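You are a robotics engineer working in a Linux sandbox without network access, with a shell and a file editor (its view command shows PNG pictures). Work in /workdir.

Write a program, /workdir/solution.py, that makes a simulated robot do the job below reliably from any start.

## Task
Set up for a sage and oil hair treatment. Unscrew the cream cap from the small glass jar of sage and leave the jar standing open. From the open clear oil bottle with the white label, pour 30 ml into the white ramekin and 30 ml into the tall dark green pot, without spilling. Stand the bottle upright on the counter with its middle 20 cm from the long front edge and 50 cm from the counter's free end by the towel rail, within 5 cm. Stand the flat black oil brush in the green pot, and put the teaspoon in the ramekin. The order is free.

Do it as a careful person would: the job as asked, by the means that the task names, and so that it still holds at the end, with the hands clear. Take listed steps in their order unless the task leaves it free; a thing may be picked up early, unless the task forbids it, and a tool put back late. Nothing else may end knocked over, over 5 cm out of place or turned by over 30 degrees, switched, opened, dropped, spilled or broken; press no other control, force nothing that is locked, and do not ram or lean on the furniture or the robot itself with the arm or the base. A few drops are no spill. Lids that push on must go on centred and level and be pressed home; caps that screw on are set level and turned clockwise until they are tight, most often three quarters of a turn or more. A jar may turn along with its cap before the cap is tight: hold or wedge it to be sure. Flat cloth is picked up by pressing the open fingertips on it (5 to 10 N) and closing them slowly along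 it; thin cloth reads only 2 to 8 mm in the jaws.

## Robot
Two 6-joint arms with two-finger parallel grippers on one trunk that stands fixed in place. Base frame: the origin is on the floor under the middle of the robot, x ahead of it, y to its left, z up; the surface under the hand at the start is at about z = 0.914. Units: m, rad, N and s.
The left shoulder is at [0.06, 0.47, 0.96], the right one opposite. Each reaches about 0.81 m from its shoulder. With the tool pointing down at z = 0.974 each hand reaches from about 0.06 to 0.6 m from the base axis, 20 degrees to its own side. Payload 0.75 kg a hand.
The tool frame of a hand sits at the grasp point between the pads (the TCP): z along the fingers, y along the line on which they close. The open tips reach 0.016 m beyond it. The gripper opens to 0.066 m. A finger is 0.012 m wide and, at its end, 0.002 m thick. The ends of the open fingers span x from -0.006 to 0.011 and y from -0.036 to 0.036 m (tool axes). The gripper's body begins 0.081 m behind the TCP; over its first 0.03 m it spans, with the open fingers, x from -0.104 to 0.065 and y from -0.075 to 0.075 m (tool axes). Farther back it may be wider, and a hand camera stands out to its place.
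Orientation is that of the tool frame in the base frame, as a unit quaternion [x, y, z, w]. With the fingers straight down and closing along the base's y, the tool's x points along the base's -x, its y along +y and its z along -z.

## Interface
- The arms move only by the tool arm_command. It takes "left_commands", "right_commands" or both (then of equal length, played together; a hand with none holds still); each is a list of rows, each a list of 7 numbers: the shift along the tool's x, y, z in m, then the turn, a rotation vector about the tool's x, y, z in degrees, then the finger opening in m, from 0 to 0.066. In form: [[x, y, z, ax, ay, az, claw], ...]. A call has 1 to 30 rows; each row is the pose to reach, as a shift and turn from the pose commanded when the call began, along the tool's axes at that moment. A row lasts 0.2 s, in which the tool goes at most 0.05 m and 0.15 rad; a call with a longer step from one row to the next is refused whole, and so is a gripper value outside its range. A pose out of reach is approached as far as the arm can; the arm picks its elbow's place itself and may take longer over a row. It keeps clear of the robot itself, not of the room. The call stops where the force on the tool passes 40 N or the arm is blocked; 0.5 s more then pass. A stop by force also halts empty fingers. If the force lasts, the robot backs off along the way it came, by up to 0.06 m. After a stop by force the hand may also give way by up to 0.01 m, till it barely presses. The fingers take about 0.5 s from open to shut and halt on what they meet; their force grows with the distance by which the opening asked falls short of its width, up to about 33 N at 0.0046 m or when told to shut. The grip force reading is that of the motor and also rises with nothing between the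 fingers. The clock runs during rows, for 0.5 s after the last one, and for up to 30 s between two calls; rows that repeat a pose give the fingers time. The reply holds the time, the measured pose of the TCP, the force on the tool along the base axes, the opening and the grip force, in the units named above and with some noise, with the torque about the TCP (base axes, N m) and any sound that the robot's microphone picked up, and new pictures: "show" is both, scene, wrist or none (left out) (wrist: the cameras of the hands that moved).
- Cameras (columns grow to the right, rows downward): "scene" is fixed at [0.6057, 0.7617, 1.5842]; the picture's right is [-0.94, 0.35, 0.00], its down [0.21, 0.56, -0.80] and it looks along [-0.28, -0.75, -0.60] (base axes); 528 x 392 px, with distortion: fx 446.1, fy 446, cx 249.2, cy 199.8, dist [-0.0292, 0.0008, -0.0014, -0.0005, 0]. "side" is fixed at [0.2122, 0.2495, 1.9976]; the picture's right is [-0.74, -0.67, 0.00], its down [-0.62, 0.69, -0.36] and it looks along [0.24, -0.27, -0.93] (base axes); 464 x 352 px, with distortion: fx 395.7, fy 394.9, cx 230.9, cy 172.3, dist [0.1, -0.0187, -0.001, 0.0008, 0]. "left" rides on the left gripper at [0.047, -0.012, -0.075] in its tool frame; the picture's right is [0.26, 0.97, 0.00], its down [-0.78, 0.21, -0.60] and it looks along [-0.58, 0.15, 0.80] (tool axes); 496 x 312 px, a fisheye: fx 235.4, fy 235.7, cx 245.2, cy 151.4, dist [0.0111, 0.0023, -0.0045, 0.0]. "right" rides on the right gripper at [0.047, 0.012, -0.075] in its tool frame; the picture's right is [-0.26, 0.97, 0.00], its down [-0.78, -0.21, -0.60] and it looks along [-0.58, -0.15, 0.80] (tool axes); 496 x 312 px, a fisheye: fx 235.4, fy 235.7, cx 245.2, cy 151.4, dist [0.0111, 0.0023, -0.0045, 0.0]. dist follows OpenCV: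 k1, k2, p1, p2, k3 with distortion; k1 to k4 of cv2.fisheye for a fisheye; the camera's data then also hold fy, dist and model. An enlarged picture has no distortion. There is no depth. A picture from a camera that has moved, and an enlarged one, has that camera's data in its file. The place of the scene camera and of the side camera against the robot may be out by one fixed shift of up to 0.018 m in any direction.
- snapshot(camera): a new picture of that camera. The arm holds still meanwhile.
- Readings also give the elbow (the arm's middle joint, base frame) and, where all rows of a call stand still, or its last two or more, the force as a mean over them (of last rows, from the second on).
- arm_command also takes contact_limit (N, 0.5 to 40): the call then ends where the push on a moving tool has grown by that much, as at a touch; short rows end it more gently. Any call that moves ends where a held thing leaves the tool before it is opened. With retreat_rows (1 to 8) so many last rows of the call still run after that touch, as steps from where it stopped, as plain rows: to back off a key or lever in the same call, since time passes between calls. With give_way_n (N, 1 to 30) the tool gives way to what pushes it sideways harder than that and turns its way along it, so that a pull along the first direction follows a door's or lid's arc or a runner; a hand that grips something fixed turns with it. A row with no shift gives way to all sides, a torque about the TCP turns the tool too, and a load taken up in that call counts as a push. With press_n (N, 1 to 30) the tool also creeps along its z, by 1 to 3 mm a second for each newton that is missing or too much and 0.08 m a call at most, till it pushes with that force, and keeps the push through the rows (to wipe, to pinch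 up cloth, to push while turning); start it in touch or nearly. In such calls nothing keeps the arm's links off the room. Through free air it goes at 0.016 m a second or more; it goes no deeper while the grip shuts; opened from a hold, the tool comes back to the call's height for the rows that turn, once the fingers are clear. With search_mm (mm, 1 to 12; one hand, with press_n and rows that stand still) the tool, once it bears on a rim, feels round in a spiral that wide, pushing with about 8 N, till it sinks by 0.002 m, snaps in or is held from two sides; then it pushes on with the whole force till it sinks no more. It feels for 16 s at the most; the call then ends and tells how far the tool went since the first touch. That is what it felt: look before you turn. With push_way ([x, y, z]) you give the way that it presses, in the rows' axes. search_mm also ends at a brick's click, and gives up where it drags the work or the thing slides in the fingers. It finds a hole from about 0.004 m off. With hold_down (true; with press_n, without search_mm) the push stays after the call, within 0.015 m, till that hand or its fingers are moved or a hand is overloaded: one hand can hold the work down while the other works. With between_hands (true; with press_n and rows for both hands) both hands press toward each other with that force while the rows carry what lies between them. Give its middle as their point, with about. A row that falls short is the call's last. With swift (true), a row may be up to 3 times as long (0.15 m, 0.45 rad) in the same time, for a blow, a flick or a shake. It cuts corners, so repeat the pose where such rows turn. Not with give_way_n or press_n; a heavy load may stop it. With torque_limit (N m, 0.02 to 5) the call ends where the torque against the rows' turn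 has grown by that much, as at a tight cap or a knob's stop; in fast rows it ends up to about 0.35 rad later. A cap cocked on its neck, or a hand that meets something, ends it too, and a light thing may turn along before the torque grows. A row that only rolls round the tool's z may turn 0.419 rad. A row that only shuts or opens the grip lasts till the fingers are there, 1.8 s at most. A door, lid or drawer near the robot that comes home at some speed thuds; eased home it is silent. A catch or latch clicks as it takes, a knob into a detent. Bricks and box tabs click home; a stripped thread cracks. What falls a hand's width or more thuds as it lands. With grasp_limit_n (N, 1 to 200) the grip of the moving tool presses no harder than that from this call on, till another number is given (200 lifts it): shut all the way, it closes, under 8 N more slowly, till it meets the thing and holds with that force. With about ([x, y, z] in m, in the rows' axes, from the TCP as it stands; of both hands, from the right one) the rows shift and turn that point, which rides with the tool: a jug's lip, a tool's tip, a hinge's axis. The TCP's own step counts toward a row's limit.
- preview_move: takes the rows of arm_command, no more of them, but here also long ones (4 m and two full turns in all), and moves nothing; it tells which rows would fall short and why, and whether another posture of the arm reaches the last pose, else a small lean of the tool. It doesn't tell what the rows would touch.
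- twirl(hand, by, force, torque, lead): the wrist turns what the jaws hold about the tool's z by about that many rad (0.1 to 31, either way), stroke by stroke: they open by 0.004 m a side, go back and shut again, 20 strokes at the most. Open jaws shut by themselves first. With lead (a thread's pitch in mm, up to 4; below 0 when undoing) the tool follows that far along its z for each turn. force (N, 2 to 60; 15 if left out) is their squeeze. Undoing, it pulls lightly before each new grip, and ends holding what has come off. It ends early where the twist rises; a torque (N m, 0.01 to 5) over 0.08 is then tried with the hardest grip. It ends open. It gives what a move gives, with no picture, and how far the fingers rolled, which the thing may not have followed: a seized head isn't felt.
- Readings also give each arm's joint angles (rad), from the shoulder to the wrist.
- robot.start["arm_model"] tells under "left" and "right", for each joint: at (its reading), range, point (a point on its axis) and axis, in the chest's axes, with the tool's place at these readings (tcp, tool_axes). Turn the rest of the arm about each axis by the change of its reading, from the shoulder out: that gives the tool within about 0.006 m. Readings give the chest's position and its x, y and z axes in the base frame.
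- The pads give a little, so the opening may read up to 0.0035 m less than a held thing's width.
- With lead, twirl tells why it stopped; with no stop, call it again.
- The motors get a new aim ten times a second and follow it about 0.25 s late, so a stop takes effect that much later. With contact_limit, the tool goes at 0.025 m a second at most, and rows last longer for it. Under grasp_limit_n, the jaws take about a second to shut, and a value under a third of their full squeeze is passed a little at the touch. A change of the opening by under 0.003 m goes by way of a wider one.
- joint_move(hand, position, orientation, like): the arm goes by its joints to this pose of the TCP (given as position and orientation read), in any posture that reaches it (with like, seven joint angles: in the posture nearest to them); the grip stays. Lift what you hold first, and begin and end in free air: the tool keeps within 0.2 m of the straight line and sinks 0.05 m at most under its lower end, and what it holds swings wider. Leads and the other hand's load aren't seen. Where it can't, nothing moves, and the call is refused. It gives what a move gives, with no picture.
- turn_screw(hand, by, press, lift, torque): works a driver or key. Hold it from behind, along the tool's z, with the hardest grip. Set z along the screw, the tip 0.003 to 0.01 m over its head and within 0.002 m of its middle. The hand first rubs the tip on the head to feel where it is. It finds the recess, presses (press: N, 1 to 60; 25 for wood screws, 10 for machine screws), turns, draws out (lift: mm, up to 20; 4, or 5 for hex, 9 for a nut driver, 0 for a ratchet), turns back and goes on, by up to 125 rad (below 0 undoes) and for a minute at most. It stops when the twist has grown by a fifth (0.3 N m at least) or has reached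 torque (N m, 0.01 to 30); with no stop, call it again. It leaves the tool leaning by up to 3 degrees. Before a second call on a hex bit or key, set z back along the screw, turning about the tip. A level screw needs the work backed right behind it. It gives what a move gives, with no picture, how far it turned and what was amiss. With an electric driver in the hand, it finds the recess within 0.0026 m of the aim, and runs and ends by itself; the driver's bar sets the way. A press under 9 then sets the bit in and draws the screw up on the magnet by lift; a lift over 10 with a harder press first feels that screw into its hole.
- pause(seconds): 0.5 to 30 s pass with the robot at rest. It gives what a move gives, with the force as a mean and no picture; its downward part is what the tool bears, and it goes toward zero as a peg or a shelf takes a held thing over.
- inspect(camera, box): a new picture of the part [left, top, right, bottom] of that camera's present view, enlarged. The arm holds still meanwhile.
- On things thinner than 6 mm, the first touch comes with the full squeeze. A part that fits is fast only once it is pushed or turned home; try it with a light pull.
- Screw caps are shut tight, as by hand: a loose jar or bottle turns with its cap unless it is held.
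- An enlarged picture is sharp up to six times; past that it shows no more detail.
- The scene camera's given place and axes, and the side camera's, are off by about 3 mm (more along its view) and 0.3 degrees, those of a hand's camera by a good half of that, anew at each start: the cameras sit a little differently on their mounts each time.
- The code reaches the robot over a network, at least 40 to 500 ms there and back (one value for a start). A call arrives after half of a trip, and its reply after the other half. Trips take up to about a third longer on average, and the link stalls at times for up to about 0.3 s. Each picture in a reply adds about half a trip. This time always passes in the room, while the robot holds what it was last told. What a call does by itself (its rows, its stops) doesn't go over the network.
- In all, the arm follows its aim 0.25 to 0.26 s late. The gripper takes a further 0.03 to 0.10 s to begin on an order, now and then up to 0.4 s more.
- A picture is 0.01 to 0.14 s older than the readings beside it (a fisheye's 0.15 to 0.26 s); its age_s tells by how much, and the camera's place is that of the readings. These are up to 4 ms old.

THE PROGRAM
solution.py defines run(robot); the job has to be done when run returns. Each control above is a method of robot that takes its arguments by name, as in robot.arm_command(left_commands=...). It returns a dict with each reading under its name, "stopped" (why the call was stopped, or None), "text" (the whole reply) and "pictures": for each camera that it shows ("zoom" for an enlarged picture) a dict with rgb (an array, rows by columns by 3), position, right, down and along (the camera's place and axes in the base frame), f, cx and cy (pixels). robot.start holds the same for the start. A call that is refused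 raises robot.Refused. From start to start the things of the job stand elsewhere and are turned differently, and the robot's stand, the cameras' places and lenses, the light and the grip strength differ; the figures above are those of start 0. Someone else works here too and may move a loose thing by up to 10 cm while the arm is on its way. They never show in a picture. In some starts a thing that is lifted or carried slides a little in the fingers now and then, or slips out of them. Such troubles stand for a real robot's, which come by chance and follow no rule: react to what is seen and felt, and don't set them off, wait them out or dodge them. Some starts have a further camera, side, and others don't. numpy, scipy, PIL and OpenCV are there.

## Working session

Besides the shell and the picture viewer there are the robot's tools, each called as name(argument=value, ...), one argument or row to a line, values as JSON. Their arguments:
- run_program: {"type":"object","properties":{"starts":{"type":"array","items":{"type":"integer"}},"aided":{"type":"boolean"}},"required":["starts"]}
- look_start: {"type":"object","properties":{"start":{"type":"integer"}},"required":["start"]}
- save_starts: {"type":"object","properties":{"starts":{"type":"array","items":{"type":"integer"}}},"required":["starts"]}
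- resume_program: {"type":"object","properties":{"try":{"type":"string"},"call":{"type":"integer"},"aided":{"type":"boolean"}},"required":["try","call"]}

Start 0 reads:
clock: 0.0
left_position: [0.3006, 0.4709, 1.1587]
left_orientation: [0.001, 1.0, -0.001, -0.003]
left_contact_force: [0.0, -0.2, 0.7]
left_wrist_torque: [-0.01, 0.05, -0.01]
left_finger_gap: 0.066
left_finger_force: 0.0
left_joint angles: [-0.005, -0.337, 0.0, 1.583, 0.002, 1.901, -0.009]
left_elbow: [0.0174, 0.471, 1.2629]
right_position: [0.3004, -0.4701, 1.1579]
right_orientation: [0.001, 1.0, -0.001, -0.004]
right_contact_force: [-0.5, 0.0, -0.1]
right_wrist_torque: [0.01, 0.0, -0.01]
right_finger_gap: 0.0657
right_finger_force: 0.1
right_joint angles: [0.0, -0.335, 0.0, 1.585, -0.002, 1.901, 0.0]
right_elbow: [0.0195, -0.4692, 1.2624]
chest position: [-0.0, -0.0001, 0.9599]
chest axes: [[1.0, 0.0, 0.0], [0.0, 1.0, 0.0], [0.0, 0.0, 1.0]]
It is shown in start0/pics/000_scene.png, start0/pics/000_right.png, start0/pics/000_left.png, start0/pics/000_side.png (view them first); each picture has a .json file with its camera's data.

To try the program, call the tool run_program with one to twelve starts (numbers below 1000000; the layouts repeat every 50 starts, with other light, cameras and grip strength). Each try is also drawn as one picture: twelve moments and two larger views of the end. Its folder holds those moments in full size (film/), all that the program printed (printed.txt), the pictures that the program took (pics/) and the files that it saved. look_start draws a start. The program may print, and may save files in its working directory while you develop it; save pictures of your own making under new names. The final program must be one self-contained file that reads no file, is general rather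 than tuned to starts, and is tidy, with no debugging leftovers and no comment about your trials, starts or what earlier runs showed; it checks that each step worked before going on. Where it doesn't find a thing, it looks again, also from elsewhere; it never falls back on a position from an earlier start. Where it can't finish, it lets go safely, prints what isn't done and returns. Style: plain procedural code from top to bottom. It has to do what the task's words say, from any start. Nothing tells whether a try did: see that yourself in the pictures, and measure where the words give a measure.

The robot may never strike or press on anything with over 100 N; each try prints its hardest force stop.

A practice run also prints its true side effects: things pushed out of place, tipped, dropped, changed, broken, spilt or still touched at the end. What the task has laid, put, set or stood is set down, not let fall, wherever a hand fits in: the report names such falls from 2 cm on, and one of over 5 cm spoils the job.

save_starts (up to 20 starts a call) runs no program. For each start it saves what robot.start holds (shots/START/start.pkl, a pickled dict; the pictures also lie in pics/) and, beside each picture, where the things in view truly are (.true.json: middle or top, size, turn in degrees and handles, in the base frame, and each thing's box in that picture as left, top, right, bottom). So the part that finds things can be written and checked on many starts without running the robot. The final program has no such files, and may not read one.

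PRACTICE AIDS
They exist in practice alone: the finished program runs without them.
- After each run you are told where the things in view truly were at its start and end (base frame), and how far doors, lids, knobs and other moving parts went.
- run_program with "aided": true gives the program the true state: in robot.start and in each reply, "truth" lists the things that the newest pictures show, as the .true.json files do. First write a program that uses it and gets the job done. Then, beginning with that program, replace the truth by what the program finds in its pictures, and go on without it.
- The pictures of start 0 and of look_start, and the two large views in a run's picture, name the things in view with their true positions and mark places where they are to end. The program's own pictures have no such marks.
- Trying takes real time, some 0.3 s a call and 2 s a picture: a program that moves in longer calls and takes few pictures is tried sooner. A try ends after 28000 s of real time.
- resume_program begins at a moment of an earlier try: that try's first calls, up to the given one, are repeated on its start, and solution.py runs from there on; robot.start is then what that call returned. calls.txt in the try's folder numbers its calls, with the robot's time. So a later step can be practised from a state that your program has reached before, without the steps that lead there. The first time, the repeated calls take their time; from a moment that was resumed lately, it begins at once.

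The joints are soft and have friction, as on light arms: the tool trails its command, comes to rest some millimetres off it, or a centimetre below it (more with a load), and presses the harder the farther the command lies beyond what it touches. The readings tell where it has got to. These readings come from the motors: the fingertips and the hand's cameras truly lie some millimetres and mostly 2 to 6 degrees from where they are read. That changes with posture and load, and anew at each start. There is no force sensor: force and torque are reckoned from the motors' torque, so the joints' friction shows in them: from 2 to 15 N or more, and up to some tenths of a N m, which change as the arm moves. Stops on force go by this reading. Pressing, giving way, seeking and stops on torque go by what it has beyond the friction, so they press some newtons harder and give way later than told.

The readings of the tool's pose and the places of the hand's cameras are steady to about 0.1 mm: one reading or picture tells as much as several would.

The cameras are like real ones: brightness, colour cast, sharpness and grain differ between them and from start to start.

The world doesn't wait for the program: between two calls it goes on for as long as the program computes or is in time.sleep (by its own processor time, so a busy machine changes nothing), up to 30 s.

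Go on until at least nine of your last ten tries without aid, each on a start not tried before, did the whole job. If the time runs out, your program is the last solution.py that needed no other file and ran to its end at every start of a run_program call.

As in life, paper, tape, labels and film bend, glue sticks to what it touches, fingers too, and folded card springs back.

```bash
cd /workdir; ls -laR . | head -50; nproc; free -g; python3 -c "import sys, cv2, scipy, numpy; print(sys.version, cv2.__version__, scipy.__version__, numpy.__version__)"; pip list 2>/dev/null
```

```text
.:
total 16
drwxr-xr-x  4 agent agent 4096 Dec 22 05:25 .
drwxr-xr-x 22 root  root  4096 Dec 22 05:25 ..
drwxr-xr-x  2 agent agent 4096 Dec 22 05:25 pics
drwxr-xr-x  3 agent agent 4096 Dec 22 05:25 start0

./pics:
total 8
drwxr-xr-x 2 agent agent 4096 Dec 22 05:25 .
drwxr-xr-x 4 agent agent 4096 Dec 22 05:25 ..

./start0:
total 12
drwxr-xr-x 3 agent agent 4096 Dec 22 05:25 .
drwxr-xr-x 4 agent agent 4096 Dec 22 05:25 ..
drwxr-xr-x 2 agent agent 4096 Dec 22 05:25 pics

./start0/pics:
total 984
drwxr-xr-x 2 agent agent   4096 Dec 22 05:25 .
drwxr-xr-x 3 agent agent   4096 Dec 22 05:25 ..
-rw-r--r-- 1 agent agent    271 Jan  1  1970 000_left.json
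-rw-r--r-- 1 agent agent 194315 Jan  1  1970 000_left.png
-rw-r--r-- 1 agent agent    274 Jan  1  1970 000_right.json
-rw-r--r-- 1 agent agent 220937 Jan  1  1970 000_right.png
-rw-r--r-- 1 agent agent    278 Jan  1  1970 000_scene.json
-rw-r--r-- 1 agent agent 318416 Jan  1  1970 000_scene.png
-rw-r--r-- 1 agent agent    274 Jan  1  1970 000_side.json
-rw-r--r-- 1 agent agent 244489 Jan  1  1970 000_side.png
2
               total        used        free      shared  buff/cache   available
Mem:               3           0           3           0           0           3
Swap:              0           0           0
3.13.15 (main, Aug  5 2026, 12:25:43) [GCC 15.3.0] 4.12.0 1.16.1 2.3.5
```

View /workdir/start0/pics/000_scene.png

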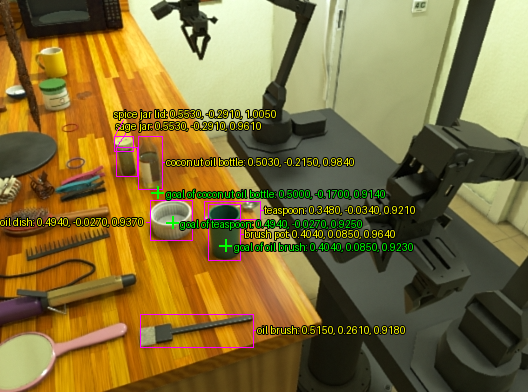

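View /workdir/start0/pics/000_side.png

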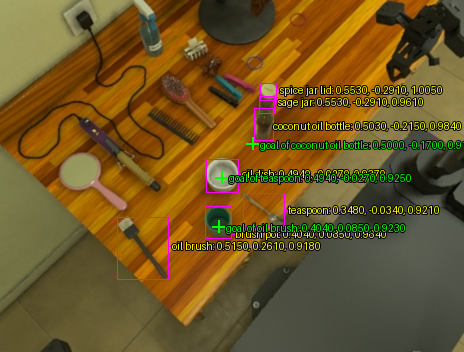

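View /workdir/start0/pics/000_left.png

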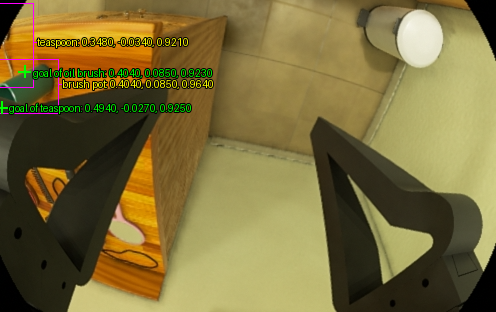

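View /workdir/start0/pics/000_right.png

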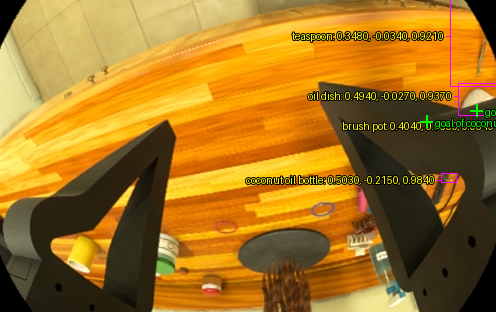

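save_starts(
  starts=[0,1,2,3,4,5,6,7,8,9,10,11,12,13,14,15,16,17,18,19],
)

```text
shots/0: start.pkl, pics/000_scene.true.json, pics/000_right.true.json, pics/000_left.true.json, pics/000_side.true.json
shots/1: start.pkl, pics/000_scene.true.json, pics/000_right.true.json, pics/000_left.true.json, pics/000_side.true.json
shots/2: start.pkl, pics/000_scene.true.json, pics/000_right.true.json, pics/000_left.true.json, pics/000_side.true.json
shots/3: start.pkl, pics/000_scene.true.json, pics/000_right.true.json, pics/000_left.true.json, pics/000_side.true.json
shots/4: start.pkl, pics/000_scene.true.json, pics/000_right.true.json, pics/000_left.true.json, pics/000_side.true.json
shots/5: start.pkl, pics/000_scene.true.json, pics/000_right.true.json, pics/000_left.true.json, pics/000_side.true.json
shots/6: start.pkl, pics/000_scene.true.json, pics/000_right.true.json, pics/000_left.true.json, pics/000_side.true.json
shots/7: start.pkl, pics/000_scene.true.json, pics/000_right.true.json, pics/000_left.true.json, pics/000_side.true.json
shots/8: start.pkl, pics/000_scene.true.json, pics/000_right.true.json, pics/000_left.true.json, pics/000_side.true.json
shots/9: start.pkl, pics/000_scene.true.json, pics/000_right.true.json, pics/000_left.true.json, pics/000_side.true.json
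shots/10: start.pkl, pics/000_scene.true.json, pics/000_right.true.json, pics/000_left.true.json, pics/000_side.true.json
shots/11: start.pkl, pics/000_scene.true.json, pics/000_right.true.json, pics/000_left.true.json, pics/000_side.true.json
shots/12: start.pkl, pics/000_scene.true.json, pics/000_right.true.json, pics/000_left.true.json, pics/000_side.true.json
shots/13: start.pkl, pics/000_scene.true.json, pics/000_right.true.json, pics/000_left.true.json, pics/000_side.true.json
shots/14: start.pkl, pics/000_scene.true.json, pics/000_right.true.json, pics/000_left.true.json, pics/000_side.true.json
shots/15: start.pkl, pics/000_scene.true.json, pics/000_right.true.json, pics/000_left.true.json, pics/000_side.true.json
shots/16: start.pkl, pics/000_scene.true.json, pics/000_right.true.json, pics/000_left.true.json, pics/000_side.true.json
shots/17: start.pkl, pics/000_scene.true.json, pics/000_right.true.json, pics/000_left.true.json, pics/000_side.true.json
shots/18: start.pkl, pics/000_scene.true.json, pics/000_right.true.json, pics/000_left.true.json, pics/000_side.true.json
shots/19: start.pkl, pics/000_scene.true.json, pics/000_right.true.json, pics/000_left.true.json, pics/000_side.true.json
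```

```bash
cd /workdir; cat start0/pics/*.json; ls -R shots | head -40
```

```text
{"position": [0.2536, 0.4597, 1.2343], "right": [-0.2547, 0.967, -0.0006], "down": [0.7798, 0.2058, 0.5913], "along": [0.5719, 0.1502, -0.8064], "f": 235.4, "cx": 245.2, "cy": 151.4, "fy": 235.7, "dist": [0.0111, 0.0023, -0.0045, 0.0], "model": "fisheye", "age_s": 0.254}{"position": [0.2534, -0.4576, 1.2345], "right": [0.2566, 0.9665, -0.0037], "down": [0.7811, -0.2051, 0.5897], "along": [0.5692, -0.1542, -0.8076], "f": 235.4, "cx": 245.2, "cy": 151.4, "fy": 235.7, "dist": [0.0111, 0.0023, -0.0045, 0.0], "model": "fisheye", "age_s": 0.223}{"position": [0.6057, 0.7617, 1.5842], "right": [-0.9362, 0.3515, 0.0], "down": [0.2113, 0.5629, -0.7991], "along": [-0.2809, -0.7481, -0.6012], "f": 446.1, "cx": 249.2, "cy": 199.8, "fy": 446.0, "dist": [-0.0292, 0.0008, -0.0014, -0.0005, 0], "model": "radial", "age_s": 0.081}{"position": [0.2122, 0.2495, 1.9976], "right": [-0.7436, -0.6686, 0.0], "down": [-0.6239, 0.6939, -0.3596], "along": [0.2404, -0.2674, -0.9331], "f": 395.7, "cx": 230.9, "cy": 172.3, "fy": 394.9, "dist": [0.1, -0.0187, -0.001, 0.0008, 0], "model": "radial", "age_s": 0.105}shots:
0
1
10
11
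12
13
14
15
16
17
18
19
2
3
4
5
6
7
8
9

shots/0:
pics
start.pkl

shots/0/pics:
000_left.json
000_left.png
000_left.true.json
000_right.json
000_right.png
000_right.true.json
000_scene.json
000_scene.png
000_scene.true.json
000_side.json
000_side.png
000_side.true.json
```

save_starts(
  starts=[20,21,22,23,24,25,26,27,28,29,30,31,32,33,34,35,36,37,38,39],
)

```text
shots/20: start.pkl, pics/000_scene.true.json, pics/000_right.true.json, pics/000_left.true.json, pics/000_side.true.json
shots/21: start.pkl, pics/000_scene.true.json, pics/000_right.true.json, pics/000_left.true.json, pics/000_side.true.json
shots/22: start.pkl, pics/000_scene.true.json, pics/000_right.true.json, pics/000_left.true.json, pics/000_side.true.json
shots/23: start.pkl, pics/000_scene.true.json, pics/000_right.true.json, pics/000_left.true.json, pics/000_side.true.json
shots/24: start.pkl, pics/000_scene.true.json, pics/000_right.true.json, pics/000_left.true.json, pics/000_side.true.json
shots/25: start.pkl, pics/000_scene.true.json, pics/000_right.true.json, pics/000_left.true.json, pics/000_side.true.json
shots/26: start.pkl, pics/000_scene.true.json, pics/000_right.true.json, pics/000_left.true.json, pics/000_side.true.json
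shots/27: start.pkl, pics/000_scene.true.json, pics/000_right.true.json, pics/000_left.true.json, pics/000_side.true.json
shots/28: start.pkl, pics/000_scene.true.json, pics/000_right.true.json, pics/000_left.true.json, pics/000_side.true.json
shots/29: start.pkl, pics/000_scene.true.json, pics/000_right.true.json, pics/000_left.true.json, pics/000_side.true.json
shots/30: start.pkl, pics/000_scene.true.json, pics/000_right.true.json, pics/000_left.true.json, pics/000_side.true.json
shots/31: start.pkl, pics/000_scene.true.json, pics/000_right.true.json, pics/000_left.true.json, pics/000_side.true.json
shots/32: start.pkl, pics/000_scene.true.json, pics/000_right.true.json, pics/000_left.true.json, pics/000_side.true.json
shots/33: start.pkl, pics/000_scene.true.json, pics/000_right.true.json, pics/000_left.true.json, pics/000_side.true.json
shots/34: start.pkl, pics/000_scene.true.json, pics/000_right.true.json, pics/000_left.true.json, pics/000_side.true.json
shots/35: start.pkl, pics/000_scene.true.json, pics/000_right.true.json, pics/000_left.true.json, pics/000_side.true.json
shots/36: start.pkl, pics/000_scene.true.json, pics/000_right.true.json, pics/000_left.true.json, pics/000_side.true.json
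shots/37: start.pkl, pics/000_scene.true.json, pics/000_right.true.json, pics/000_left.true.json, pics/000_side.true.json
shots/38: start.pkl, pics/000_scene.true.json, pics/000_right.true.json, pics/000_left.true.json, pics/000_side.true.json
shots/39: start.pkl, pics/000_scene.true.json, pics/000_right.true.json, pics/000_left.true.json, pics/000_side.true.json
```

```bash
cd /workdir; cat shots/0/pics/000_scene.true.json; echo; cat shots/0/pics/000_right.true.json; echo; python3 -c "
import pickle
s=pickle.load(open('shots/0/start.pkl','rb'))
for k,v in s.items():
    if k=='pictures':
        for c,p in v.items():
            print(c,{a:(b if a!='rgb' else b.shape) for a,b in p.items()})
    else: print(k,':',v)
"
```

```text
{"time_s": 0.0, "things": [{"name": "sage jar", "centre": [0.553, -0.291, 0.961], "size": [0.041, 0.041, 0.094], "yaw": 159.0, "tilt": 0, "foot_top_z": [0.914, 1.008], "box": [116, 147, 137, 176]}, {"name": "coconut oil bottle", "centre": [0.503, -0.215, 0.984], "size": [0.048, 0.048, 0.14], "yaw": 53.0, "tilt": 0, "foot_top_z": [0.914, 1.054], "box": [138, 136, 162, 189]}, {"name": "oil dish", "centre": [0.494, -0.027, 0.937], "size": [0.09, 0.088, 0.046], "yaw": -139.0, "tilt": 0, "foot_top_z": [0.914, 0.96], "box": [150, 200, 192, 240]}, {"name": "brush pot", "centre": [0.404, 0.085, 0.964], "size": [0.066, 0.064, 0.1], "yaw": -174.0, "tilt": 0, "foot_top_z": [0.914, 1.014], "box": [208, 204, 240, 260]}, {"name": "counter front", "top": [0.435, -0.45, 0.914], "size": [0.25, 1.4], "yaw": -180.0}, {"name": "oil brush", "centre": [0.515, 0.261, 0.918], "size": [0.2, 0.036, 0.008], "yaw": -8.0, "tilt": 0, "foot_top_z": [0.914, 0.922], "box": [140, 314, 253, 347]}, {"name": "teaspoon", "centre": [0.348, -0.034, 0.921], "size": [0.14, 0.029, 0.014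], "yaw": -179.0, "tilt": 0, "foot_top_z": [0.914, 0.928], "handles": [[0.367, -0.034, 0.921]], "box": [204, 201, 260, 219]}, {"name": "spice jar lid", "centre": [0.553, -0.291, 1.005], "size": [0.046, 0.046, 0.016], "yaw": 159.0, "tilt": 0, "foot_top_z": [0.997, 1.013], "box": [114, 136, 133, 151]}]}
{"time_s": 0.0, "things": [{"name": "sage jar", "centre": [0.553, -0.291, 0.961], "size": [0.041, 0.041, 0.094], "yaw": 159.0, "tilt": 0, "foot_top_z": [0.914, 1.008]}, {"name": "coconut oil bottle", "centre": [0.503, -0.215, 0.984], "size": [0.048, 0.048, 0.14], "yaw": 53.0, "tilt": 0, "foot_top_z": [0.914, 1.054], "box": [441, 173, 456, 182]}, {"name": "oil dish", "centre": [0.494, -0.027, 0.937], "size": [0.09, 0.088, 0.046], "yaw": -139.0, "tilt": 0, "foot_top_z": [0.914, 0.96], "box": [458, 83, 496, 115]}, {"name": "brush pot", "centre": [0.404, 0.085, 0.964], "size": [0.066, 0.064, 0.1], "yaw": -174.0, "tilt": 0, "foot_top_z": [0.914, 1.014], "box": [496, 52, 508, 81]}, {"name": "counter front", "top": [0.435, -0.45, 0.914], "size": [0.25, 1.4], "yaw": -180.0}, {"name": "oil brush", "centre": [0.515, 0.261, 0.918], "size": [0.2, 0.036, 0.008], "yaw": -8.0, "tilt": 0, "foot_top_z": [0.914, 0.922]}, {"name": "teaspoon", "centre": [0.348, -0.034, 0.921], "size": [0.14, 0.029, 0.014], "yaw": -179.0, "tilt": 0, "foot_top_z": [0.914, 0.928], "handles": [[0.367, -0.034, 0.921]], "box": [450, -17, 509, 86]}, {"name": "spice jar lid", "centre": [0.553, -0.291, 1.005], "size": [0.046, 0.046, 0.016], "yaw": 159.0, "tilt": 0, "foot_top_z": [0.997, 1.013]}]}
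stopped : None
text : clock: 0.0
left_position: [0.3006, 0.4709, 1.1587]
left_orientation: [0.001, 1.0, -0.001, -0.003]
left_contact_force: [0.0, -0.2, 0.7]
left_wrist_torque: [-0.01, 0.05, -0.01]
left_finger_gap: 0.066
left_finger_force: 0.0
left_joint angles: [-0.005, -0.337, 0.0, 1.583, 0.002, 1.901, -0.009]
left_elbow: [0.0174, 0.471, 1.2629]
right_position: [0.3004, -0.4701, 1.1579]
right_orientation: [0.001, 1.0, -0.001, -0.004]
right_contact_force: [-0.5, 0.0, -0.1]
right_wrist_torque: [0.01, 0.0, -0.01]
right_finger_gap: 0.0657
right_finger_force: 0.1
right_joint angles: [0.0, -0.335, 0.0, 1.585, -0.002, 1.901, 0.0]
right_elbow: [0.0195, -0.4692, 1.2624]
chest position: [-0.0, -0.0001, 0.9599]
chest axes: [[1.0, 0.0, 0.0], [0.0, 1.0, 0.0], [0.0, 0.0, 1.0]]
clock : 0.0
left_position : [0.3006, 0.4709, 1.1587]
left_orientation : [0.001, 1.0, -0.001, -0.003]
left_contact_force : [0.0, -0.2, 0.7]
left_wrist_torque : [-0.01, 0.05, -0.01]
left_finger_gap : 0.066
left_finger_force : 0.0
left_joint angles : [-0.005, -0.337, 0.0, 1.583, 0.002, 1.901, -0.009]
left_elbow : [0.0174, 0.471, 1.2629]
right_position : [0.3004, -0.4701, 1.1579]
right_orientation : [0.001, 1.0, -0.001, -0.004]
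right_contact_force : [-0.5, 0.0, -0.1]
right_wrist_torque : [0.01, 0.0, -0.01]
right_finger_gap : 0.0657
right_finger_force : 0.1
right_joint angles : [0.0, -0.335, 0.0, 1.585, -0.002, 1.901, 0.0]
right_elbow : [0.0195, -0.4692, 1.2624]
chest position : [-0.0, -0.0001, 0.9599]
chest axes : [[1.0, 0.0, 0.0], [0.0, 1.0, 0.0], [0.0, 0.0, 1.0]]
scene {'position': array([0.6057, 0.7617, 1.5842]), 'right': array([-0.9362,  0.3515,  0.    ]), 'down': array([ 0.2113,  0.5629, -0.7991]), 'along': array([-0.2809, -0.7481, -0.6012]), 'f': 446.1, 'cx': 249.2, 'cy': 199.8, 'fy': 446.0, 'dist': array([-0.0292,  0.0008, -0.0014, -0.0005,  0.    ]), 'model': 'radial', 'age_s': 0.081, 'rgb': (392, 528, 3)}
right {'position': array([ 0.2534, -0.4576,  1.2345]), 'right': array([ 0.2566,  0.9665, -0.0037]), 'down': array([ 0.7811, -0.2051,  0.5897]), 'along': array([ 0.5692, -0.1542, -0.8076]), 'f': 235.4, 'cx': 245.2, 'cy': 151.4, 'fy': 235.7, 'dist': array([ 0.0111,  0.0023, -0.0045,  0.    ]), 'model': 'fisheye', 'age_s': 0.223, 'rgb': (312, 496, 3)}
left {'position': array([0.2536, 0.4597, 1.2343]), 'right': array([-2.547e-01,  9.670e-01, -6.000e-04]), 'down': array([0.7798, 0.2058, 0.5913]), 'along': array([ 0.5719,  0.1502, -0.8064]), 'f': 235.4, 'cx': 245.2, 'cy': 151.4, 'fy': 235.7, 'dist': array([ 0.0111,  0.0023, -0.0045,  0.    ]), 'model': 'fisheye', 'age_s': 0.254, 'rgb': (312, 496, 3)}
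side {'position': array([0.2122, 0.2495, 1.9976]), 'right': array([-0.7436, -0.6686,  0.    ]), 'down': array([-0.6239,  0.6939, -0.3596]), 'along': array([ 0.2404, -0.2674, -0.9331]), 'f': 395.7, 'cx': 230.9, 'cy': 172.3, 'fy': 394.9, 'dist': array([ 0.1   , -0.0187, -0.001 ,  0.0008,  0.    ]), 'model': 'radial', 'age_s': 0.105, 'rgb': (352, 464, 3)}
arm_model : {'left': {'at': [-0.00541, -0.33667, 0.0, 1.58371, 0.00262, 1.89997, -0.00785], 'range': [[-3.05433, 3.05433], [-1.81514, 1.22173], [0.0, 0.0], [0.03491, 3.10669], [-3.05433, 3.05433], [-1.8326, 2.19911], [-3.05433, 3.05433]], 'point': [[0.06, 0.47, -0.048], [0.06, 0.47, 0.0], [0.06, 0.47, 0.0], [0.0171, 0.4698, 0.3028], [0.2067, 0.4708, 0.3664], [0.3015, 0.4713, 0.3982], [0.301, 0.471, 0.2935]], 'axis': [[0.0, 0.0, -1.0], [-0.0053, 1.0, 0.0], [0.0, 0.0, 0.0], [-0.0053, 1.0, 0.0], [-0.9481, -0.0051, -0.3181], [-0.0045, 1.0, -0.0024], [0.0055, 0.0025, 1.0]], 'slides': [False, False, False, False, False, False, False], 'tcp': [0.3005, 0.4708, 0.1985], 'tool_axes': [[-1.0, 0.0026, 0.0047], [0.0026, 1.0, -0.0025], [-0.0047, -0.0025, -1.0]]}, 'right': {'at': [0.00017, -0.3358, 0.0, 1.58528, -0.00192, 1.90084, 0.0007], 'range': [[-3.05433, 3.05433], [-1.81514, 1.22173], [0.0, 0.0], [0.03491, 3.10669], [-3.05433, 3.05433], [-1.8326, 2.19911], [-3.05433, 3.05433]], 'point': [[0.06, -0.47, -0.0481], [0.06, -0.47, 0.0], [0.06, -0.47, 0.0], [0.0174, -0.47, 0.3029], [0.2071, -0.47, 0.366], [0.302, -0.4699, 0.3976], [0.3011, -0.4701, 0.2929]], 'axis': [[0.0, 0.0, 1.0], [-0.0002, 1.0, 0.0], [0.0, 0.0, 0.0], [-0.0002, 1.0, 0.0], [0.9488, 0.0002, 0.3158], [0.0004, 1.0, -0.0018], [-0.0087, -0.0018, -1.0]], 'slides': [False, False, False, False, False, False, False], 'tcp': [0.3004, -0.4703, 0.1979], 'tool_axes': [[-1.0, 0.0019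, 0.0079], [0.0019, 1.0, -0.0018], [-0.0079, -0.0018, -1.0]]}}
```

save_starts(
  starts=[40,41,42,43,44,45,46,47,48,49],
)

```text
shots/40: start.pkl, pics/000_scene.true.json, pics/000_right.true.json, pics/000_left.true.json, pics/000_side.true.json
shots/41: start.pkl, pics/000_scene.true.json, pics/000_right.true.json, pics/000_left.true.json, pics/000_side.true.json
shots/42: start.pkl, pics/000_scene.true.json, pics/000_right.true.json, pics/000_left.true.json, pics/000_side.true.json
shots/43: start.pkl, pics/000_scene.true.json, pics/000_right.true.json, pics/000_left.true.json, pics/000_side.true.json
shots/44: start.pkl, pics/000_scene.true.json, pics/000_right.true.json, pics/000_left.true.json, pics/000_side.true.json
shots/45: start.pkl, pics/000_scene.true.json, pics/000_right.true.json, pics/000_left.true.json, pics/000_side.true.json
shots/46: start.pkl, pics/000_scene.true.json, pics/000_right.true.json, pics/000_left.true.json, pics/000_side.true.json
shots/47: start.pkl, pics/000_scene.true.json, pics/000_right.true.json, pics/000_left.true.json, pics/000_side.true.json
shots/48: start.pkl, pics/000_scene.true.json, pics/000_right.true.json, pics/000_left.true.json, pics/000_side.true.json
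shots/49: start.pkl, pics/000_scene.true.json, pics/000_right.true.json, pics/000_left.true.json, pics/000_side.true.json
```

```bash
cd /workdir; mkdir -p dev; cat > dev/tab.py <<'E'
import json,glob,pickle,os,numpy as np
names=['sage jar','coconut oil bottle','oil dish','brush pot','oil brush','teaspoon']
for s in range(50):
    if not os.path.exists(f'shots/{s}/start.pkl'): continue
    t={x['name']:x for x in json.load(open(f'shots/{s}/pics/000_scene.true.json'))['things']}
    st=pickle.load(open(f'shots/{s}/start.pkl','rb'))
    line=f'{s:2d} '
    for n in names:
        if n in t:
            x=t[n]; line+=f"{x['centre'][0]:.3f},{x['centre'][1]:+.3f}"+(f",{x['yaw']:+4.0f}" if n in('oil brush','teaspoon') else '')+' | '
        else: line+=' none | '
    c=t['counter front']; line+=f"{c['top']} {c['yaw']} {'side' in st['pictures']} {np.round(st['pictures']['scene']['position'],2)}"
    print(line)
E
python3 dev/tab.py
```

```text
 0 0.553,-0.291 | 0.503,-0.215 | 0.494,-0.027 | 0.404,+0.085 | 0.515,+0.261,  -8 | 0.348,-0.034,-179 | [0.435, -0.45, 0.914] -180.0 True [0.61 0.76 1.58]
 1 0.423,-0.340 | 0.448,-0.150 | 0.438,+0.004 | 0.450,+0.110 | 0.370,+0.242,+132 | 0.331,-0.131, +35 | [0.385, -0.45, 0.914] -180.0 True [0.75 0.44 1.79]
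 2 0.409,-0.297 | 0.440,-0.168 | 0.459,-0.057 | 0.470,+0.058 | 0.464,+0.208,-124 | 0.334,+0.041,-111 | [0.385, -0.5, 0.914] -180.0 True [0.53 0.95 1.94]
 3 0.559,-0.310 | 0.543,-0.194 | 0.598,-0.019 | 0.598,+0.219 | 0.465,+0.187, +89 | 0.403,-0.072, -11 | [0.485, -0.45, 0.914] -180.0 True [0.15 0.57 1.8 ]
 4 0.377,-0.299 | 0.455,-0.175 | 0.432,+0.026 | 0.462,+0.188 | 0.327,+0.282,  +1 | 0.302,-0.070,+141 | [0.385, -0.4, 0.914] -180.0 True [0.36 0.59 1.82]
 5 0.494,-0.121 | 0.616,-0.177 | 0.587,+0.095 | 0.617,+0.229 | 0.584,+0.345,+159 | 0.484,+0.119, -77 | [0.535, -0.35, 0.914] -180.0 True [0.34 0.76 1.67]
 6 0.454,-0.375 | 0.498,-0.230 | 0.489,+0.039 | 0.383,+0.090 | 0.435,+0.178,  +1 | 0.388,-0.110, +33 | [0.435, -0.5, 0.914] -180.0 True [0.67 0.71 1.59]
 7 0.412,-0.176 | 0.502,-0.167 | 0.531,+0.040 | 0.538,+0.172 | 0.450,+0.277,+166 | 0.360,-0.020,-178 | [0.435, -0.4, 0.914] -180.0 True [0.81 0.53 1.73]
 8 0.447,-0.344 | 0.568,-0.178 | 0.531,-0.058 | 0.546,+0.078 | 0.401,+0.139, -74 | 0.443,-0.107, -86 | [0.485, -0.5, 0.914] -180.0 True [0.31 0.63 1.79]
 9 0.529,-0.369 | 0.499,-0.110 | 0.566,+0.028 | 0.557,+0.231 | 0.380,+0.214, +90 | 0.369,-0.029,-174 | [0.435, -0.45, 0.914] -180.0 True [0.83 0.41 1.81]
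10 0.569,-0.240 | 0.483,-0.086 | 0.520,+0.000 | 0.540,+0.108 | 0.460,+0.224,  +1 | 0.402,+0.038, +58 | [0.435, -0.45, 0.914] -180.0 True [0.58 0.68 1.73]
11 0.504,-0.200 | 0.614,-0.163 | 0.494,+0.078 | 0.613,-0.026 | 0.617,+0.223, -21 | 0.472,-0.062, +56 | [0.535, -0.45, 0.914] -180.0 True [0.96 0.48 1.79]
12 0.422,-0.349 | 0.504,-0.153 | 0.503,-0.041 | 0.446,+0.118 | 0.489,+0.232,-161 | 0.338,-0.054, -99 | [0.435, -0.45, 0.914] -180.0 True [0.2  0.61 1.8 ]
13 0.389,-0.130 | 0.490,-0.150 | 0.502,+0.003 | 0.535,+0.126 | 0.410,+0.262,+174 | 0.351,+0.169, +34 | [0.435, -0.4, 0.914] -180.0 True [-0.24  0.5   1.6 ]
14 0.594,-0.267 | 0.544,-0.156 | 0.609,+0.009 | 0.514,+0.125 | 0.495,+0.231,-165 | 0.475,-0.058, +92 | [0.485, -0.45, 0.914] -180.0 True [0.95 0.46 1.77]
15 0.512,-0.350 | 0.447,-0.158 | 0.508,-0.056 | 0.490,+0.064 | 0.466,+0.147,  +0 | 0.308,-0.055, +80 | [0.385, -0.5, 0.914] 180.0 True [0.04 0.62 1.72]
16 0.531,-0.333 | 0.482,-0.151 | 0.547,-0.045 | 0.472,+0.118 | 0.554,+0.194, +89 | 0.331,+0.056, -88 | [0.435, -0.45, 0.914] -180.0 True [0.77 0.59 1.74]
17 0.474,-0.303 | 0.564,-0.162 | 0.545,-0.025 | 0.479,+0.117 | 0.462,+0.258,+179 | 0.412,-0.146,+124 | [0.485, -0.45, 0.914] -180.0 True [0.37 0.53 1.88]
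18 0.473,-0.340 | 0.512,-0.117 | 0.528,-0.011 | 0.460,+0.107 | 0.409,+0.233, +22 | 0.357,+0.094, +93 | [0.435, -0.45, 0.914] -180.0 True [0.03 0.5  1.82]
19 0.477,-0.349 | 0.495,-0.160 | 0.488,-0.056 | 0.524,+0.067 | 0.489,+0.195, +33 | 0.369,+0.081,  +3 | [0.435, -0.5, 0.914] -180.0 True [0.8  0.83 2.01]
20 0.393,-0.267 | 0.496,-0.111 | 0.537,+0.054 | 0.388,+0.141 | 0.525,+0.301, -80 | 0.368,-0.007, +60 | [0.435, -0.4, 0.914] -180.0 True [0.79 0.64 1.66]
21 0.501,-0.404 | 0.531,-0.166 | 0.607,-0.066 | 0.530,+0.065 | 0.436,+0.139, +96 | 0.426,-0.051, +45 | [0.485, -0.5, 0.914] -180.0 True [0.6  0.54 1.86]
22 0.374,-0.196 | 0.453,-0.223 | 0.490,-0.107 | 0.425,-0.004 | 0.395,+0.135,  +6 | 0.304,-0.026,-138 | [0.385, -0.5, 0.914] -180.0 True [-0.09  0.63  1.63]
23 0.450,-0.208 | 0.516,-0.060 | 0.552,+0.028 | 0.519,+0.255 | 0.388,+0.244, +95 | 0.369,+0.093,-179 | [0.435, -0.4, 0.914] -180.0 True [-0.3   0.73  1.91]
24 0.430,-0.199 | 0.518,-0.202 | 0.507,-0.081 | 0.504,+0.025 | 0.479,+0.162,  -2 | 0.342,+0.029,+127 | [0.435, -0.5, 0.914] -180.0 True [0.47 0.69 1.73]
25 0.500,-0.288 | 0.520,-0.196 | 0.561,+0.012 | 0.498,+0.129 | 0.391,+0.230,  +5 | 0.347,+0.068, -35 | [0.435, -0.45, 0.914] -180.0 True [0.92 0.52 1.67]
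26 0.445,-0.197 | 0.536,-0.217 | 0.497,-0.012 | 0.479,+0.124 | 0.582,+0.184, +97 | 0.366,-0.016, -90 | [0.485, -0.45, 0.914] -180.0 True [0.23 0.88 2.03]
27 0.523,-0.313 | 0.495,-0.185 | 0.534,-0.042 | 0.537,+0.110 | 0.449,+0.257, -39 | 0.393,+0.059, -36 | [0.435, -0.45, 0.914] -180.0 True [-0.04  0.54  1.73]
28 0.429,-0.392 | 0.464,-0.160 | 0.514,-0.050 | 0.494,+0.141 | 0.321,+0.160,-168 | 0.306,+0.010, -68 | [0.385, -0.5, 0.914] -180.0 True [-0.69 -0.97  2.03]
29 0.444,-0.188 | 0.544,-0.191 | 0.612,+0.009 | 0.469,+0.036 | 0.470,+0.184,  +2 | 0.397,+0.069, +88 | [0.485, -0.45, 0.914] -180.0 True [0.88 0.53 1.75]
30 0.347,-0.169 | 0.442,-0.111 | 0.446,+0.065 | 0.495,+0.164 | 0.420,+0.250,  +0 | 0.305,+0.177,-165 | [0.385, -0.4, 0.914] -180.0 True [0.58 0.66 1.7 ]
31 0.576,-0.236 | 0.599,-0.022 | 0.640,+0.104 | 0.644,+0.220 | 0.597,+0.311, -13 | 0.530,+0.166, -96 | [0.535, -0.35, 0.914] -180.0 True [0.28 0.74 1.68]
32 0.555,-0.303 | 0.601,-0.090 | 0.489,-0.009 | 0.593,+0.125 | 0.569,+0.230,+160 | 0.477,-0.154, -54 | [0.535, -0.45, 0.914] -180.0 True [0.14 0.61 1.76]
33 0.517,-0.291 | 0.555,-0.208 | 0.594,-0.053 | 0.462,+0.065 | 0.517,+0.170,-165 | 0.475,-0.115,-105 | [0.485, -0.5, 0.914] -180.0 True [0.16 0.62 1.77]
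34 0.527,-0.343 | 0.549,-0.178 | 0.549,+0.017 | 0.550,+0.175 | 0.454,+0.301,-169 | 0.400,-0.060, -97 | [0.485, -0.4, 0.914] -180.0 True [-0.37 -0.79  1.75]
35 0.452,-0.283 | 0.559,-0.142 | 0.532,-0.049 | 0.524,+0.078 | 0.550,+0.193,  -9 | 0.389,-0.096,-114 | [0.485, -0.5, 0.914] -180.0 True [0.61 0.57 1.83]
36 0.426,-0.216 | 0.502,-0.201 | 0.563,-0.018 | 0.473,+0.126 | 0.449,+0.245, +15 | 0.356,-0.081, -28 | [0.435, -0.45, 0.914] -180.0 True [ 0.3  -0.56  1.85]
37 0.465,-0.243 | 0.462,-0.052 | 0.511,+0.073 | 0.326,+0.161 | 0.423,+0.282,+172 | 0.325,-0.033, -65 | [0.385, -0.4, 0.914] -180.0 True [0.21 0.59 1.82]
38 0.346,-0.300 | 0.440,-0.179 | 0.514,-0.080 | 0.393,+0.138 | 0.291,+0.119, +96 | 0.341,-0.090,+164 | [0.385, -0.5, 0.914] -180.0 True [0.58 0.53 1.82]
39 0.595,-0.327 | 0.531,-0.172 | 0.616,+0.003 | 0.536,+0.127 | 0.445,+0.226,  +6 | 0.437,-0.030,+162 | [0.485, -0.45, 0.914] -180.0 True [0.58 0.79 1.6 ]
40 0.443,-0.292 | 0.500,-0.170 | 0.540,-0.008 | 0.382,+0.119 | 0.399,+0.233,+157 | 0.419,-0.006, +54 | [0.435, -0.45, 0.914] -180.0 True [0.91 0.45 1.71]
41 0.472,-0.358 | 0.511,-0.200 | 0.530,-0.084 | 0.415,+0.077 | 0.440,+0.172,+164 | 0.368,-0.132,+115 | [0.435, -0.5, 0.914] -180.0 True [0.03 0.54 1.78]
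42 0.413,-0.343 | 0.486,-0.143 | 0.547,-0.013 | 0.475,+0.122 | 0.389,+0.220,  -5 | 0.329,+0.052,-115 | [0.435, -0.45, 0.914] -180.0 True [0.47 0.65 1.77]
43 0.458,-0.196 | 0.486,-0.016 | 0.408,+0.118 | 0.534,+0.175 | 0.385,+0.275,-179 | 0.365,-0.040,+104 | [0.435, -0.4, 0.914] -180.0 True [0.92 0.85 1.87]
44 0.514,-0.239 | 0.450,-0.140 | 0.442,-0.018 | 0.448,+0.094 | 0.343,+0.205, +91 | 0.295,-0.148, +90 | [0.385, -0.45, 0.914] -180.0 True [-0.36 -0.71  1.92]
45 0.609,-0.328 | 0.535,-0.249 | 0.544,-0.008 | 0.487,+0.125 | 0.491,+0.264,-166 | 0.405,-0.017,+119 | [0.485, -0.45, 0.914] -180.0 True [0.11 0.57 1.79]
46 0.411,-0.182 | 0.492,-0.174 | 0.547,-0.053 | 0.527,+0.217 | 0.406,+0.174,+104 | 0.442,+0.038,-174 | [0.435, -0.45, 0.914] -180.0 True [0.76 0.66 1.63]
47 0.430,-0.333 | 0.563,-0.199 | 0.619,-0.048 | 0.463,+0.053 | 0.442,+0.187,-150 | 0.403,-0.127,+137 | [0.485, -0.5, 0.914] 180.0 True [0.17 0.65 1.71]
48 0.495,-0.253 | 0.549,-0.045 | 0.570,+0.050 | 0.541,+0.168 | 0.398,+0.244, +62 | 0.426,-0.006, +79 | [0.485, -0.4, 0.914] -180.0 True [0.72 0.55 1.79]
49 0.510,-0.363 | 0.512,-0.102 | 0.552,+0.017 | 0.490,+0.132 | 0.366,+0.231,+110 | 0.375,-0.060,-150 | [0.435, -0.45, 0.914] -180.0 True [0.82 0.45 1.78]
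```

```bash
cd /workdir; cat > dev/mont.py <<'E'
import pickle,sys,numpy as np,cv2
def mont(ims,cols):
    h=max(i.shape[0] for i in ims); w=max(i.shape[1] for i in ims)
    rows=(len(ims)+cols-1)//cols
    o=np.zeros((rows*h,cols*w,3),np.uint8)
    for k,i in enumerate(ims):
        r,c=divmod(k,cols); o[r*h:r*h+i.shape[0],c*w:c*w+i.shape[1]]=i
    return o
if __name__=='__main__':
    cam=sys.argv[1]; ss=[int(a) for a in sys.argv[3:]]
    ims=[]
    for s in ss:
        st=pickle.load(open(f'shots/{s}/start.pkl','rb'))
        im=st['pictures'][cam]['rgb'][:,:,::-1].copy()
        cv2.putText(im,str(s),(5,20),0,0.7,(255,0,255),2)
        ims.append(im)
    cv2.imwrite(sys.argv[2],mont(ims,3))
E
mkdir -p v; python3 dev/mont.py scene v/m1.png 0 1 2 3 5 13 19 28 34; python3 dev/mont.py side v/m2.png 0 1 2 3 5 13 19 28 34
python3 - <<'E'
import pickle,numpy as np
for s in range(50):
    st=pickle.load(open(f'/workdir/shots/{s}/start.pkl','rb'))
    p=st['pictures']
    print(s,[(c,p[c]['rgb'].shape[:2],round(p[c]['f']),p[c]['model'][:4]) for c in ('scene','side','left')],np.round(p['side']['position'],2),st['left_position'],st['chest position'])
E
```

```text
0 [('scene', (392, 528), 446, 'radi'), ('side', (352, 464), 396, 'radi'), ('left', (312, 496), 235, 'fish')] [0.21 0.25 2.  ] [0.3006, 0.4709, 1.1587] [-0.0, -0.0001, 0.9599]
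1 [('scene', (392, 528), 446, 'radi'), ('side', (352, 464), 357, 'radi'), ('left', (312, 496), 235, 'fish')] [ 0.42 -0.26  2.  ] [0.3006, 0.4699, 1.1585] [0.0, -0.0001, 0.96]
2 [('scene', (392, 528), 532, 'radi'), ('side', (352, 464), 343, 'radi'), ('left', (312, 496), 235, 'fish')] [ 0.05 -0.05  2.  ] [0.2998, 0.4698, 1.1579] [0.0, 0.0, 0.96]
3 [('scene', (392, 528), 493, 'radi'), ('side', (352, 464), 400, 'radi'), ('left', (312, 496), 235, 'fish')] [ 0.68 -0.1   2.02] [0.3005, 0.4707, 1.1583] [-0.0001, 0.0002, 0.96]
4 [('scene', (392, 528), 428, 'radi'), ('side', (352, 464), 474, 'radi'), ('left', (312, 496), 235, 'fish')] [ 0.44 -0.06  2.03] [0.3004, 0.4697, 1.1579] [0.0001, 0.0001, 0.9601]
5 [('scene', (392, 528), 476, 'radi'), ('side', (352, 464), 346, 'radi'), ('left', (312, 496), 235, 'fish')] [ 0.63 -0.05  2.06] [0.3007, 0.4704, 1.1576] [-0.0001, 0.0, 0.9601]
6 [('scene', (392, 528), 503, 'radi'), ('side', (352, 464), 419, 'radi'), ('left', (312, 496), 235, 'fish')] [0.37 0.2  2.02] [0.3002, 0.4701, 1.1584] [-0.0, 0.0001, 0.96]
7 [('scene', (392, 528), 444, 'radi'), ('side', (352, 464), 474, 'radi'), ('left', (312, 496), 235, 'fish')] [ 0.52 -0.02  2.04] [0.3007, 0.4694, 1.1582] [-0.0001, -0.0, 0.96]
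8 [('scene', (392, 528), 481, 'radi'), ('side', (352, 464), 351, 'radi'), ('left', (312, 496), 235, 'fish')] [ 0.6  -0.04  2.02] [0.3001, 0.4701, 1.1581] [0.0002, 0.0002, 0.96]
9 [('scene', (392, 528), 458, 'radi'), ('side', (352, 464), 324, 'radi'), ('left', (312, 496), 235, 'fish')] [ 0.49 -0.14  2.03] [0.3002, 0.4702, 1.1583] [-0.0, 0.0, 0.9601]
10 [('scene', (392, 528), 513, 'radi'), ('side', (352, 464), 336, 'radi'), ('left', (312, 496), 235, 'fish')] [ 0.07 -0.05  1.99] [0.3004, 0.4694, 1.1578] [-0.0002, -0.0, 0.9599]
11 [('scene', (392, 528), 425, 'radi'), ('side', (352, 464), 360, 'radi'), ('left', (312, 496), 235, 'fish')] [ 0.64 -0.09  2.06] [0.3002, 0.4695, 1.1583] [-0.0002, 0.0001, 0.96]
12 [('scene', (392, 528), 477, 'radi'), ('side', (352, 464), 406, 'radi'), ('left', (312, 496), 235, 'fish')] [0.48 0.01 2.05] [0.3006, 0.4699, 1.1583] [0.0001, -0.0001, 0.9599]
13 [('scene', (392, 528), 513, 'radi'), ('side', (352, 464), 474, 'radi'), ('left', (312, 496), 235, 'fish')] [0.43 0.04 2.04] [0.3005, 0.4703, 1.1575] [0.0003, 0.0002, 0.9599]
14 [('scene', (392, 528), 480, 'radi'), ('side', (352, 464), 369, 'radi'), ('left', (312, 496), 235, 'fish')] [ 0.72 -0.14  2.01] [0.3004, 0.4696, 1.1578] [0.0001, 0.0, 0.96]
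15 [('scene', (392, 528), 416, 'radi'), ('side', (352, 464), 449, 'radi'), ('left', (312, 496), 235, 'fish')] [0.44 0.24 2.01] [0.3007, 0.4698, 1.1583] [0.0001, -0.0001, 0.9599]
16 [('scene', (392, 528), 448, 'radi'), ('side', (352, 464), 444, 'radi'), ('left', (312, 496), 235, 'fish')] [ 0.07 -0.09  1.98] [0.3004, 0.4697, 1.1578] [-0.0001, -0.0, 0.96]
17 [('scene', (392, 528), 439, 'radi'), ('side', (352, 464), 425, 'radi'), ('left', (312, 496), 235, 'fish')] [ 0.59 -0.3   1.98] [0.3006, 0.4702, 1.1576] [0.0, 0.0, 0.9599]
18 [('scene', (392, 528), 394, 'radi'), ('side', (352, 464), 388, 'radi'), ('left', (312, 496), 235, 'fish')] [ 0.32 -0.14  2.04] [0.3004, 0.4695, 1.1581] [0.0001, 0.0001, 0.9599]
19 [('scene', (392, 528), 532, 'radi'), ('side', (352, 464), 474, 'radi'), ('left', (312, 496), 235, 'fish')] [ 0.49 -0.06  2.05] [0.3005, 0.4705, 1.1579] [-0.0, -0.0001, 0.96]
20 [('scene', (392, 528), 399, 'radi'), ('side', (352, 464), 474, 'radi'), ('left', (312, 496), 235, 'fish')] [ 0.55 -0.16  2.04] [0.3, 0.4706, 1.1579] [-0.0, -0.0001, 0.9601]
21 [('scene', (392, 528), 472, 'radi'), ('side', (352, 464), 448, 'radi'), ('left', (312, 496), 235, 'fish')] [ 0.57 -0.04  2.03] [0.3004, 0.4708, 1.1582] [0.0001, -0.0, 0.96]
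22 [('scene', (392, 528), 519, 'radi'), ('side', (352, 464), 474, 'radi'), ('left', (312, 496), 235, 'fish')] [0.32 0.1  2.04] [0.3001, 0.4703, 1.1582] [-0.0, -0.0, 0.96]
23 [('scene', (392, 528), 532, 'radi'), ('side', (352, 464), 370, 'radi'), ('left', (312, 496), 235, 'fish')] [ 0.68 -0.15  1.98] [0.3006, 0.47, 1.1581] [0.0001, 0.0, 0.9598]
24 [('scene', (392, 528), 532, 'radi'), ('side', (352, 464), 474, 'radi'), ('left', (312, 496), 235, 'fish')] [ 0.32 -0.13  2.04] [0.3007, 0.4701, 1.1578] [0.0001, -0.0, 0.9601]
25 [('scene', (392, 528), 477, 'radi'), ('side', (352, 464), 336, 'radi'), ('left', (312, 496), 235, 'fish')] [0.09 0.01 2.  ] [0.3006, 0.4701, 1.158] [-0.0, 0.0, 0.9601]
26 [('scene', (392, 528), 532, 'radi'), ('side', (352, 464), 474, 'radi'), ('left', (312, 496), 235, 'fish')] [0.26 0.26 2.  ] [0.3003, 0.4698, 1.1584] [0.0001, -0.0002, 0.9601]
27 [('scene', (392, 528), 493, 'radi'), ('side', (352, 464), 374, 'radi'), ('left', (312, 496), 235, 'fish')] [0.49 0.23 2.02] [0.2998, 0.4702, 1.1581] [-0.0001, 0.0, 0.9599]
28 [('scene', (392, 528), 532, 'radi'), ('side', (352, 464), 434, 'radi'), ('left', (312, 496), 235, 'fish')] [ 0.   -0.08  1.99] [0.3005, 0.4703, 1.1581] [-0.0, -0.0002, 0.96]
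29 [('scene', (392, 528), 517, 'radi'), ('side', (352, 464), 474, 'radi'), ('left', (312, 496), 235, 'fish')] [ 0.35 -0.19  2.04] [0.3005, 0.4702, 1.1585] [-0.0001, 0.0001, 0.9599]
30 [('scene', (392, 528), 466, 'radi'), ('side', (352, 464), 451, 'radi'), ('left', (312, 496), 235, 'fish')] [0.09 0.1  2.01] [0.3004, 0.4704, 1.1579] [-0.0001, -0.0, 0.96]
31 [('scene', (392, 528), 506, 'radi'), ('side', (352, 464), 346, 'radi'), ('left', (312, 496), 235, 'fish')] [ 0.64 -0.02  2.07] [0.3006, 0.4699, 1.1585] [-0.0001, -0.0001, 0.9601]
32 [('scene', (392, 528), 522, 'radi'), ('side', (352, 464), 439, 'radi'), ('left', (312, 496), 235, 'fish')] [ 0.18 -0.24  1.99] [0.3001, 0.4696, 1.1585] [-0.0, 0.0001, 0.96]
33 [('scene', (392, 528), 532, 'radi'), ('side', (352, 464), 437, 'radi'), ('left', (312, 496), 235, 'fish')] [ 0.46 -0.15  2.05] [0.3006, 0.4698, 1.1578] [0.0001, -0.0, 0.9599]
34 [('scene', (392, 528), 532, 'radi'), ('side', (352, 464), 324, 'radi'), ('left', (312, 496), 235, 'fish')] [ 0.44 -0.11  2.05] [0.3003, 0.4702, 1.1584] [0.0002, -0.0, 0.9601]
35 [('scene', (392, 528), 470, 'radi'), ('side', (352, 464), 474, 'radi'), ('left', (312, 496), 235, 'fish')] [0.17 0.06 2.02] [0.3007, 0.4701, 1.1579] [-0.0001, 0.0001, 0.9599]
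36 [('scene', (392, 528), 511, 'radi'), ('side', (352, 464), 426, 'radi'), ('left', (312, 496), 235, 'fish')] [0.24 0.15 2.03] [0.3005, 0.4704, 1.1576] [-0.0002, -0.0, 0.9601]
37 [('scene', (392, 528), 454, 'radi'), ('side', (352, 464), 433, 'radi'), ('left', (312, 496), 235, 'fish')] [ 0.34 -0.09  2.04] [0.3005, 0.4701, 1.1576] [0.0001, -0.0001, 0.9599]
38 [('scene', (392, 528), 433, 'radi'), ('side', (352, 464), 464, 'radi'), ('left', (312, 496), 235, 'fish')] [ 0.43 -0.13  2.03] [0.3, 0.4695, 1.1583] [0.0, 0.0, 0.9598]
39 [('scene', (392, 528), 511, 'radi'), ('side', (352, 464), 474, 'radi'), ('left', (312, 496), 235, 'fish')] [ 0.58 -0.01  2.05] [0.3006, 0.4696, 1.1581] [0.0001, 0.0001, 0.9602]
40 [('scene', (392, 528), 476, 'radi'), ('side', (352, 464), 364, 'radi'), ('left', (312, 496), 235, 'fish')] [0.24 0.16 2.03] [0.3004, 0.4698, 1.1585] [0.0001, -0.0001, 0.96]
41 [('scene', (392, 528), 396, 'radi'), ('side', (352, 464), 470, 'radi'), ('left', (312, 496), 235, 'fish')] [ 0.47 -0.02  2.05] [0.3003, 0.4696, 1.1579] [0.0002, -0.0, 0.96]
42 [('scene', (392, 528), 464, 'radi'), ('side', (352, 464), 343, 'radi'), ('left', (312, 496), 235, 'fish')] [ 0.08 -0.05  1.99] [0.3002, 0.4703, 1.1577] [-0.0001, -0.0, 0.96]
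43 [('scene', (392, 528), 532, 'radi'), ('side', (352, 464), 340, 'radi'), ('left', (312, 496), 235, 'fish')] [0.01 0.04 1.98] [0.3004, 0.4706, 1.1577] [-0.0001, -0.0001, 0.9603]
44 [('scene', (392, 528), 532, 'radi'), ('side', (352, 464), 380, 'radi'), ('left', (312, 496), 235, 'fish')] [0.27 0.21 2.02] [0.3007, 0.4705, 1.1584] [-0.0, -0.0, 0.9598]
45 [('scene', (392, 528), 373, 'radi'), ('side', (352, 464), 357, 'radi'), ('left', (312, 496), 235, 'fish')] [0.7  0.13 2.01] [0.3, 0.4696, 1.1581] [0.0, -0.0, 0.9599]
46 [('scene', (392, 528), 530, 'radi'), ('side', (352, 464), 474, 'radi'), ('left', (312, 496), 235, 'fish')] [ 0.53 -0.04  2.03] [0.3005, 0.4699, 1.158] [-0.0, 0.0, 0.96]
47 [('scene', (392, 528), 515, 'radi'), ('side', (352, 464), 383, 'radi'), ('left', (312, 496), 235, 'fish')] [0.53 0.22 1.99] [0.3003, 0.4701, 1.1576] [-0.0001, -0.0002, 0.9601]
48 [('scene', (392, 528), 458, 'radi'), ('side', (352, 464), 426, 'radi'), ('left', (312, 496), 235, 'fish')] [ 0.52 -0.23  2.01] [0.3, 0.4696, 1.1582] [-0.0001, 0.0001, 0.9601]
49 [('scene', (392, 528), 496, 'radi'), ('side', (352, 464), 310, 'radi'), ('left', (312, 496), 235, 'fish')] [0.18 0.17 2.01] [0.3006, 0.4699, 1.1585] [0.0002, -0.0002, 0.9601]
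```

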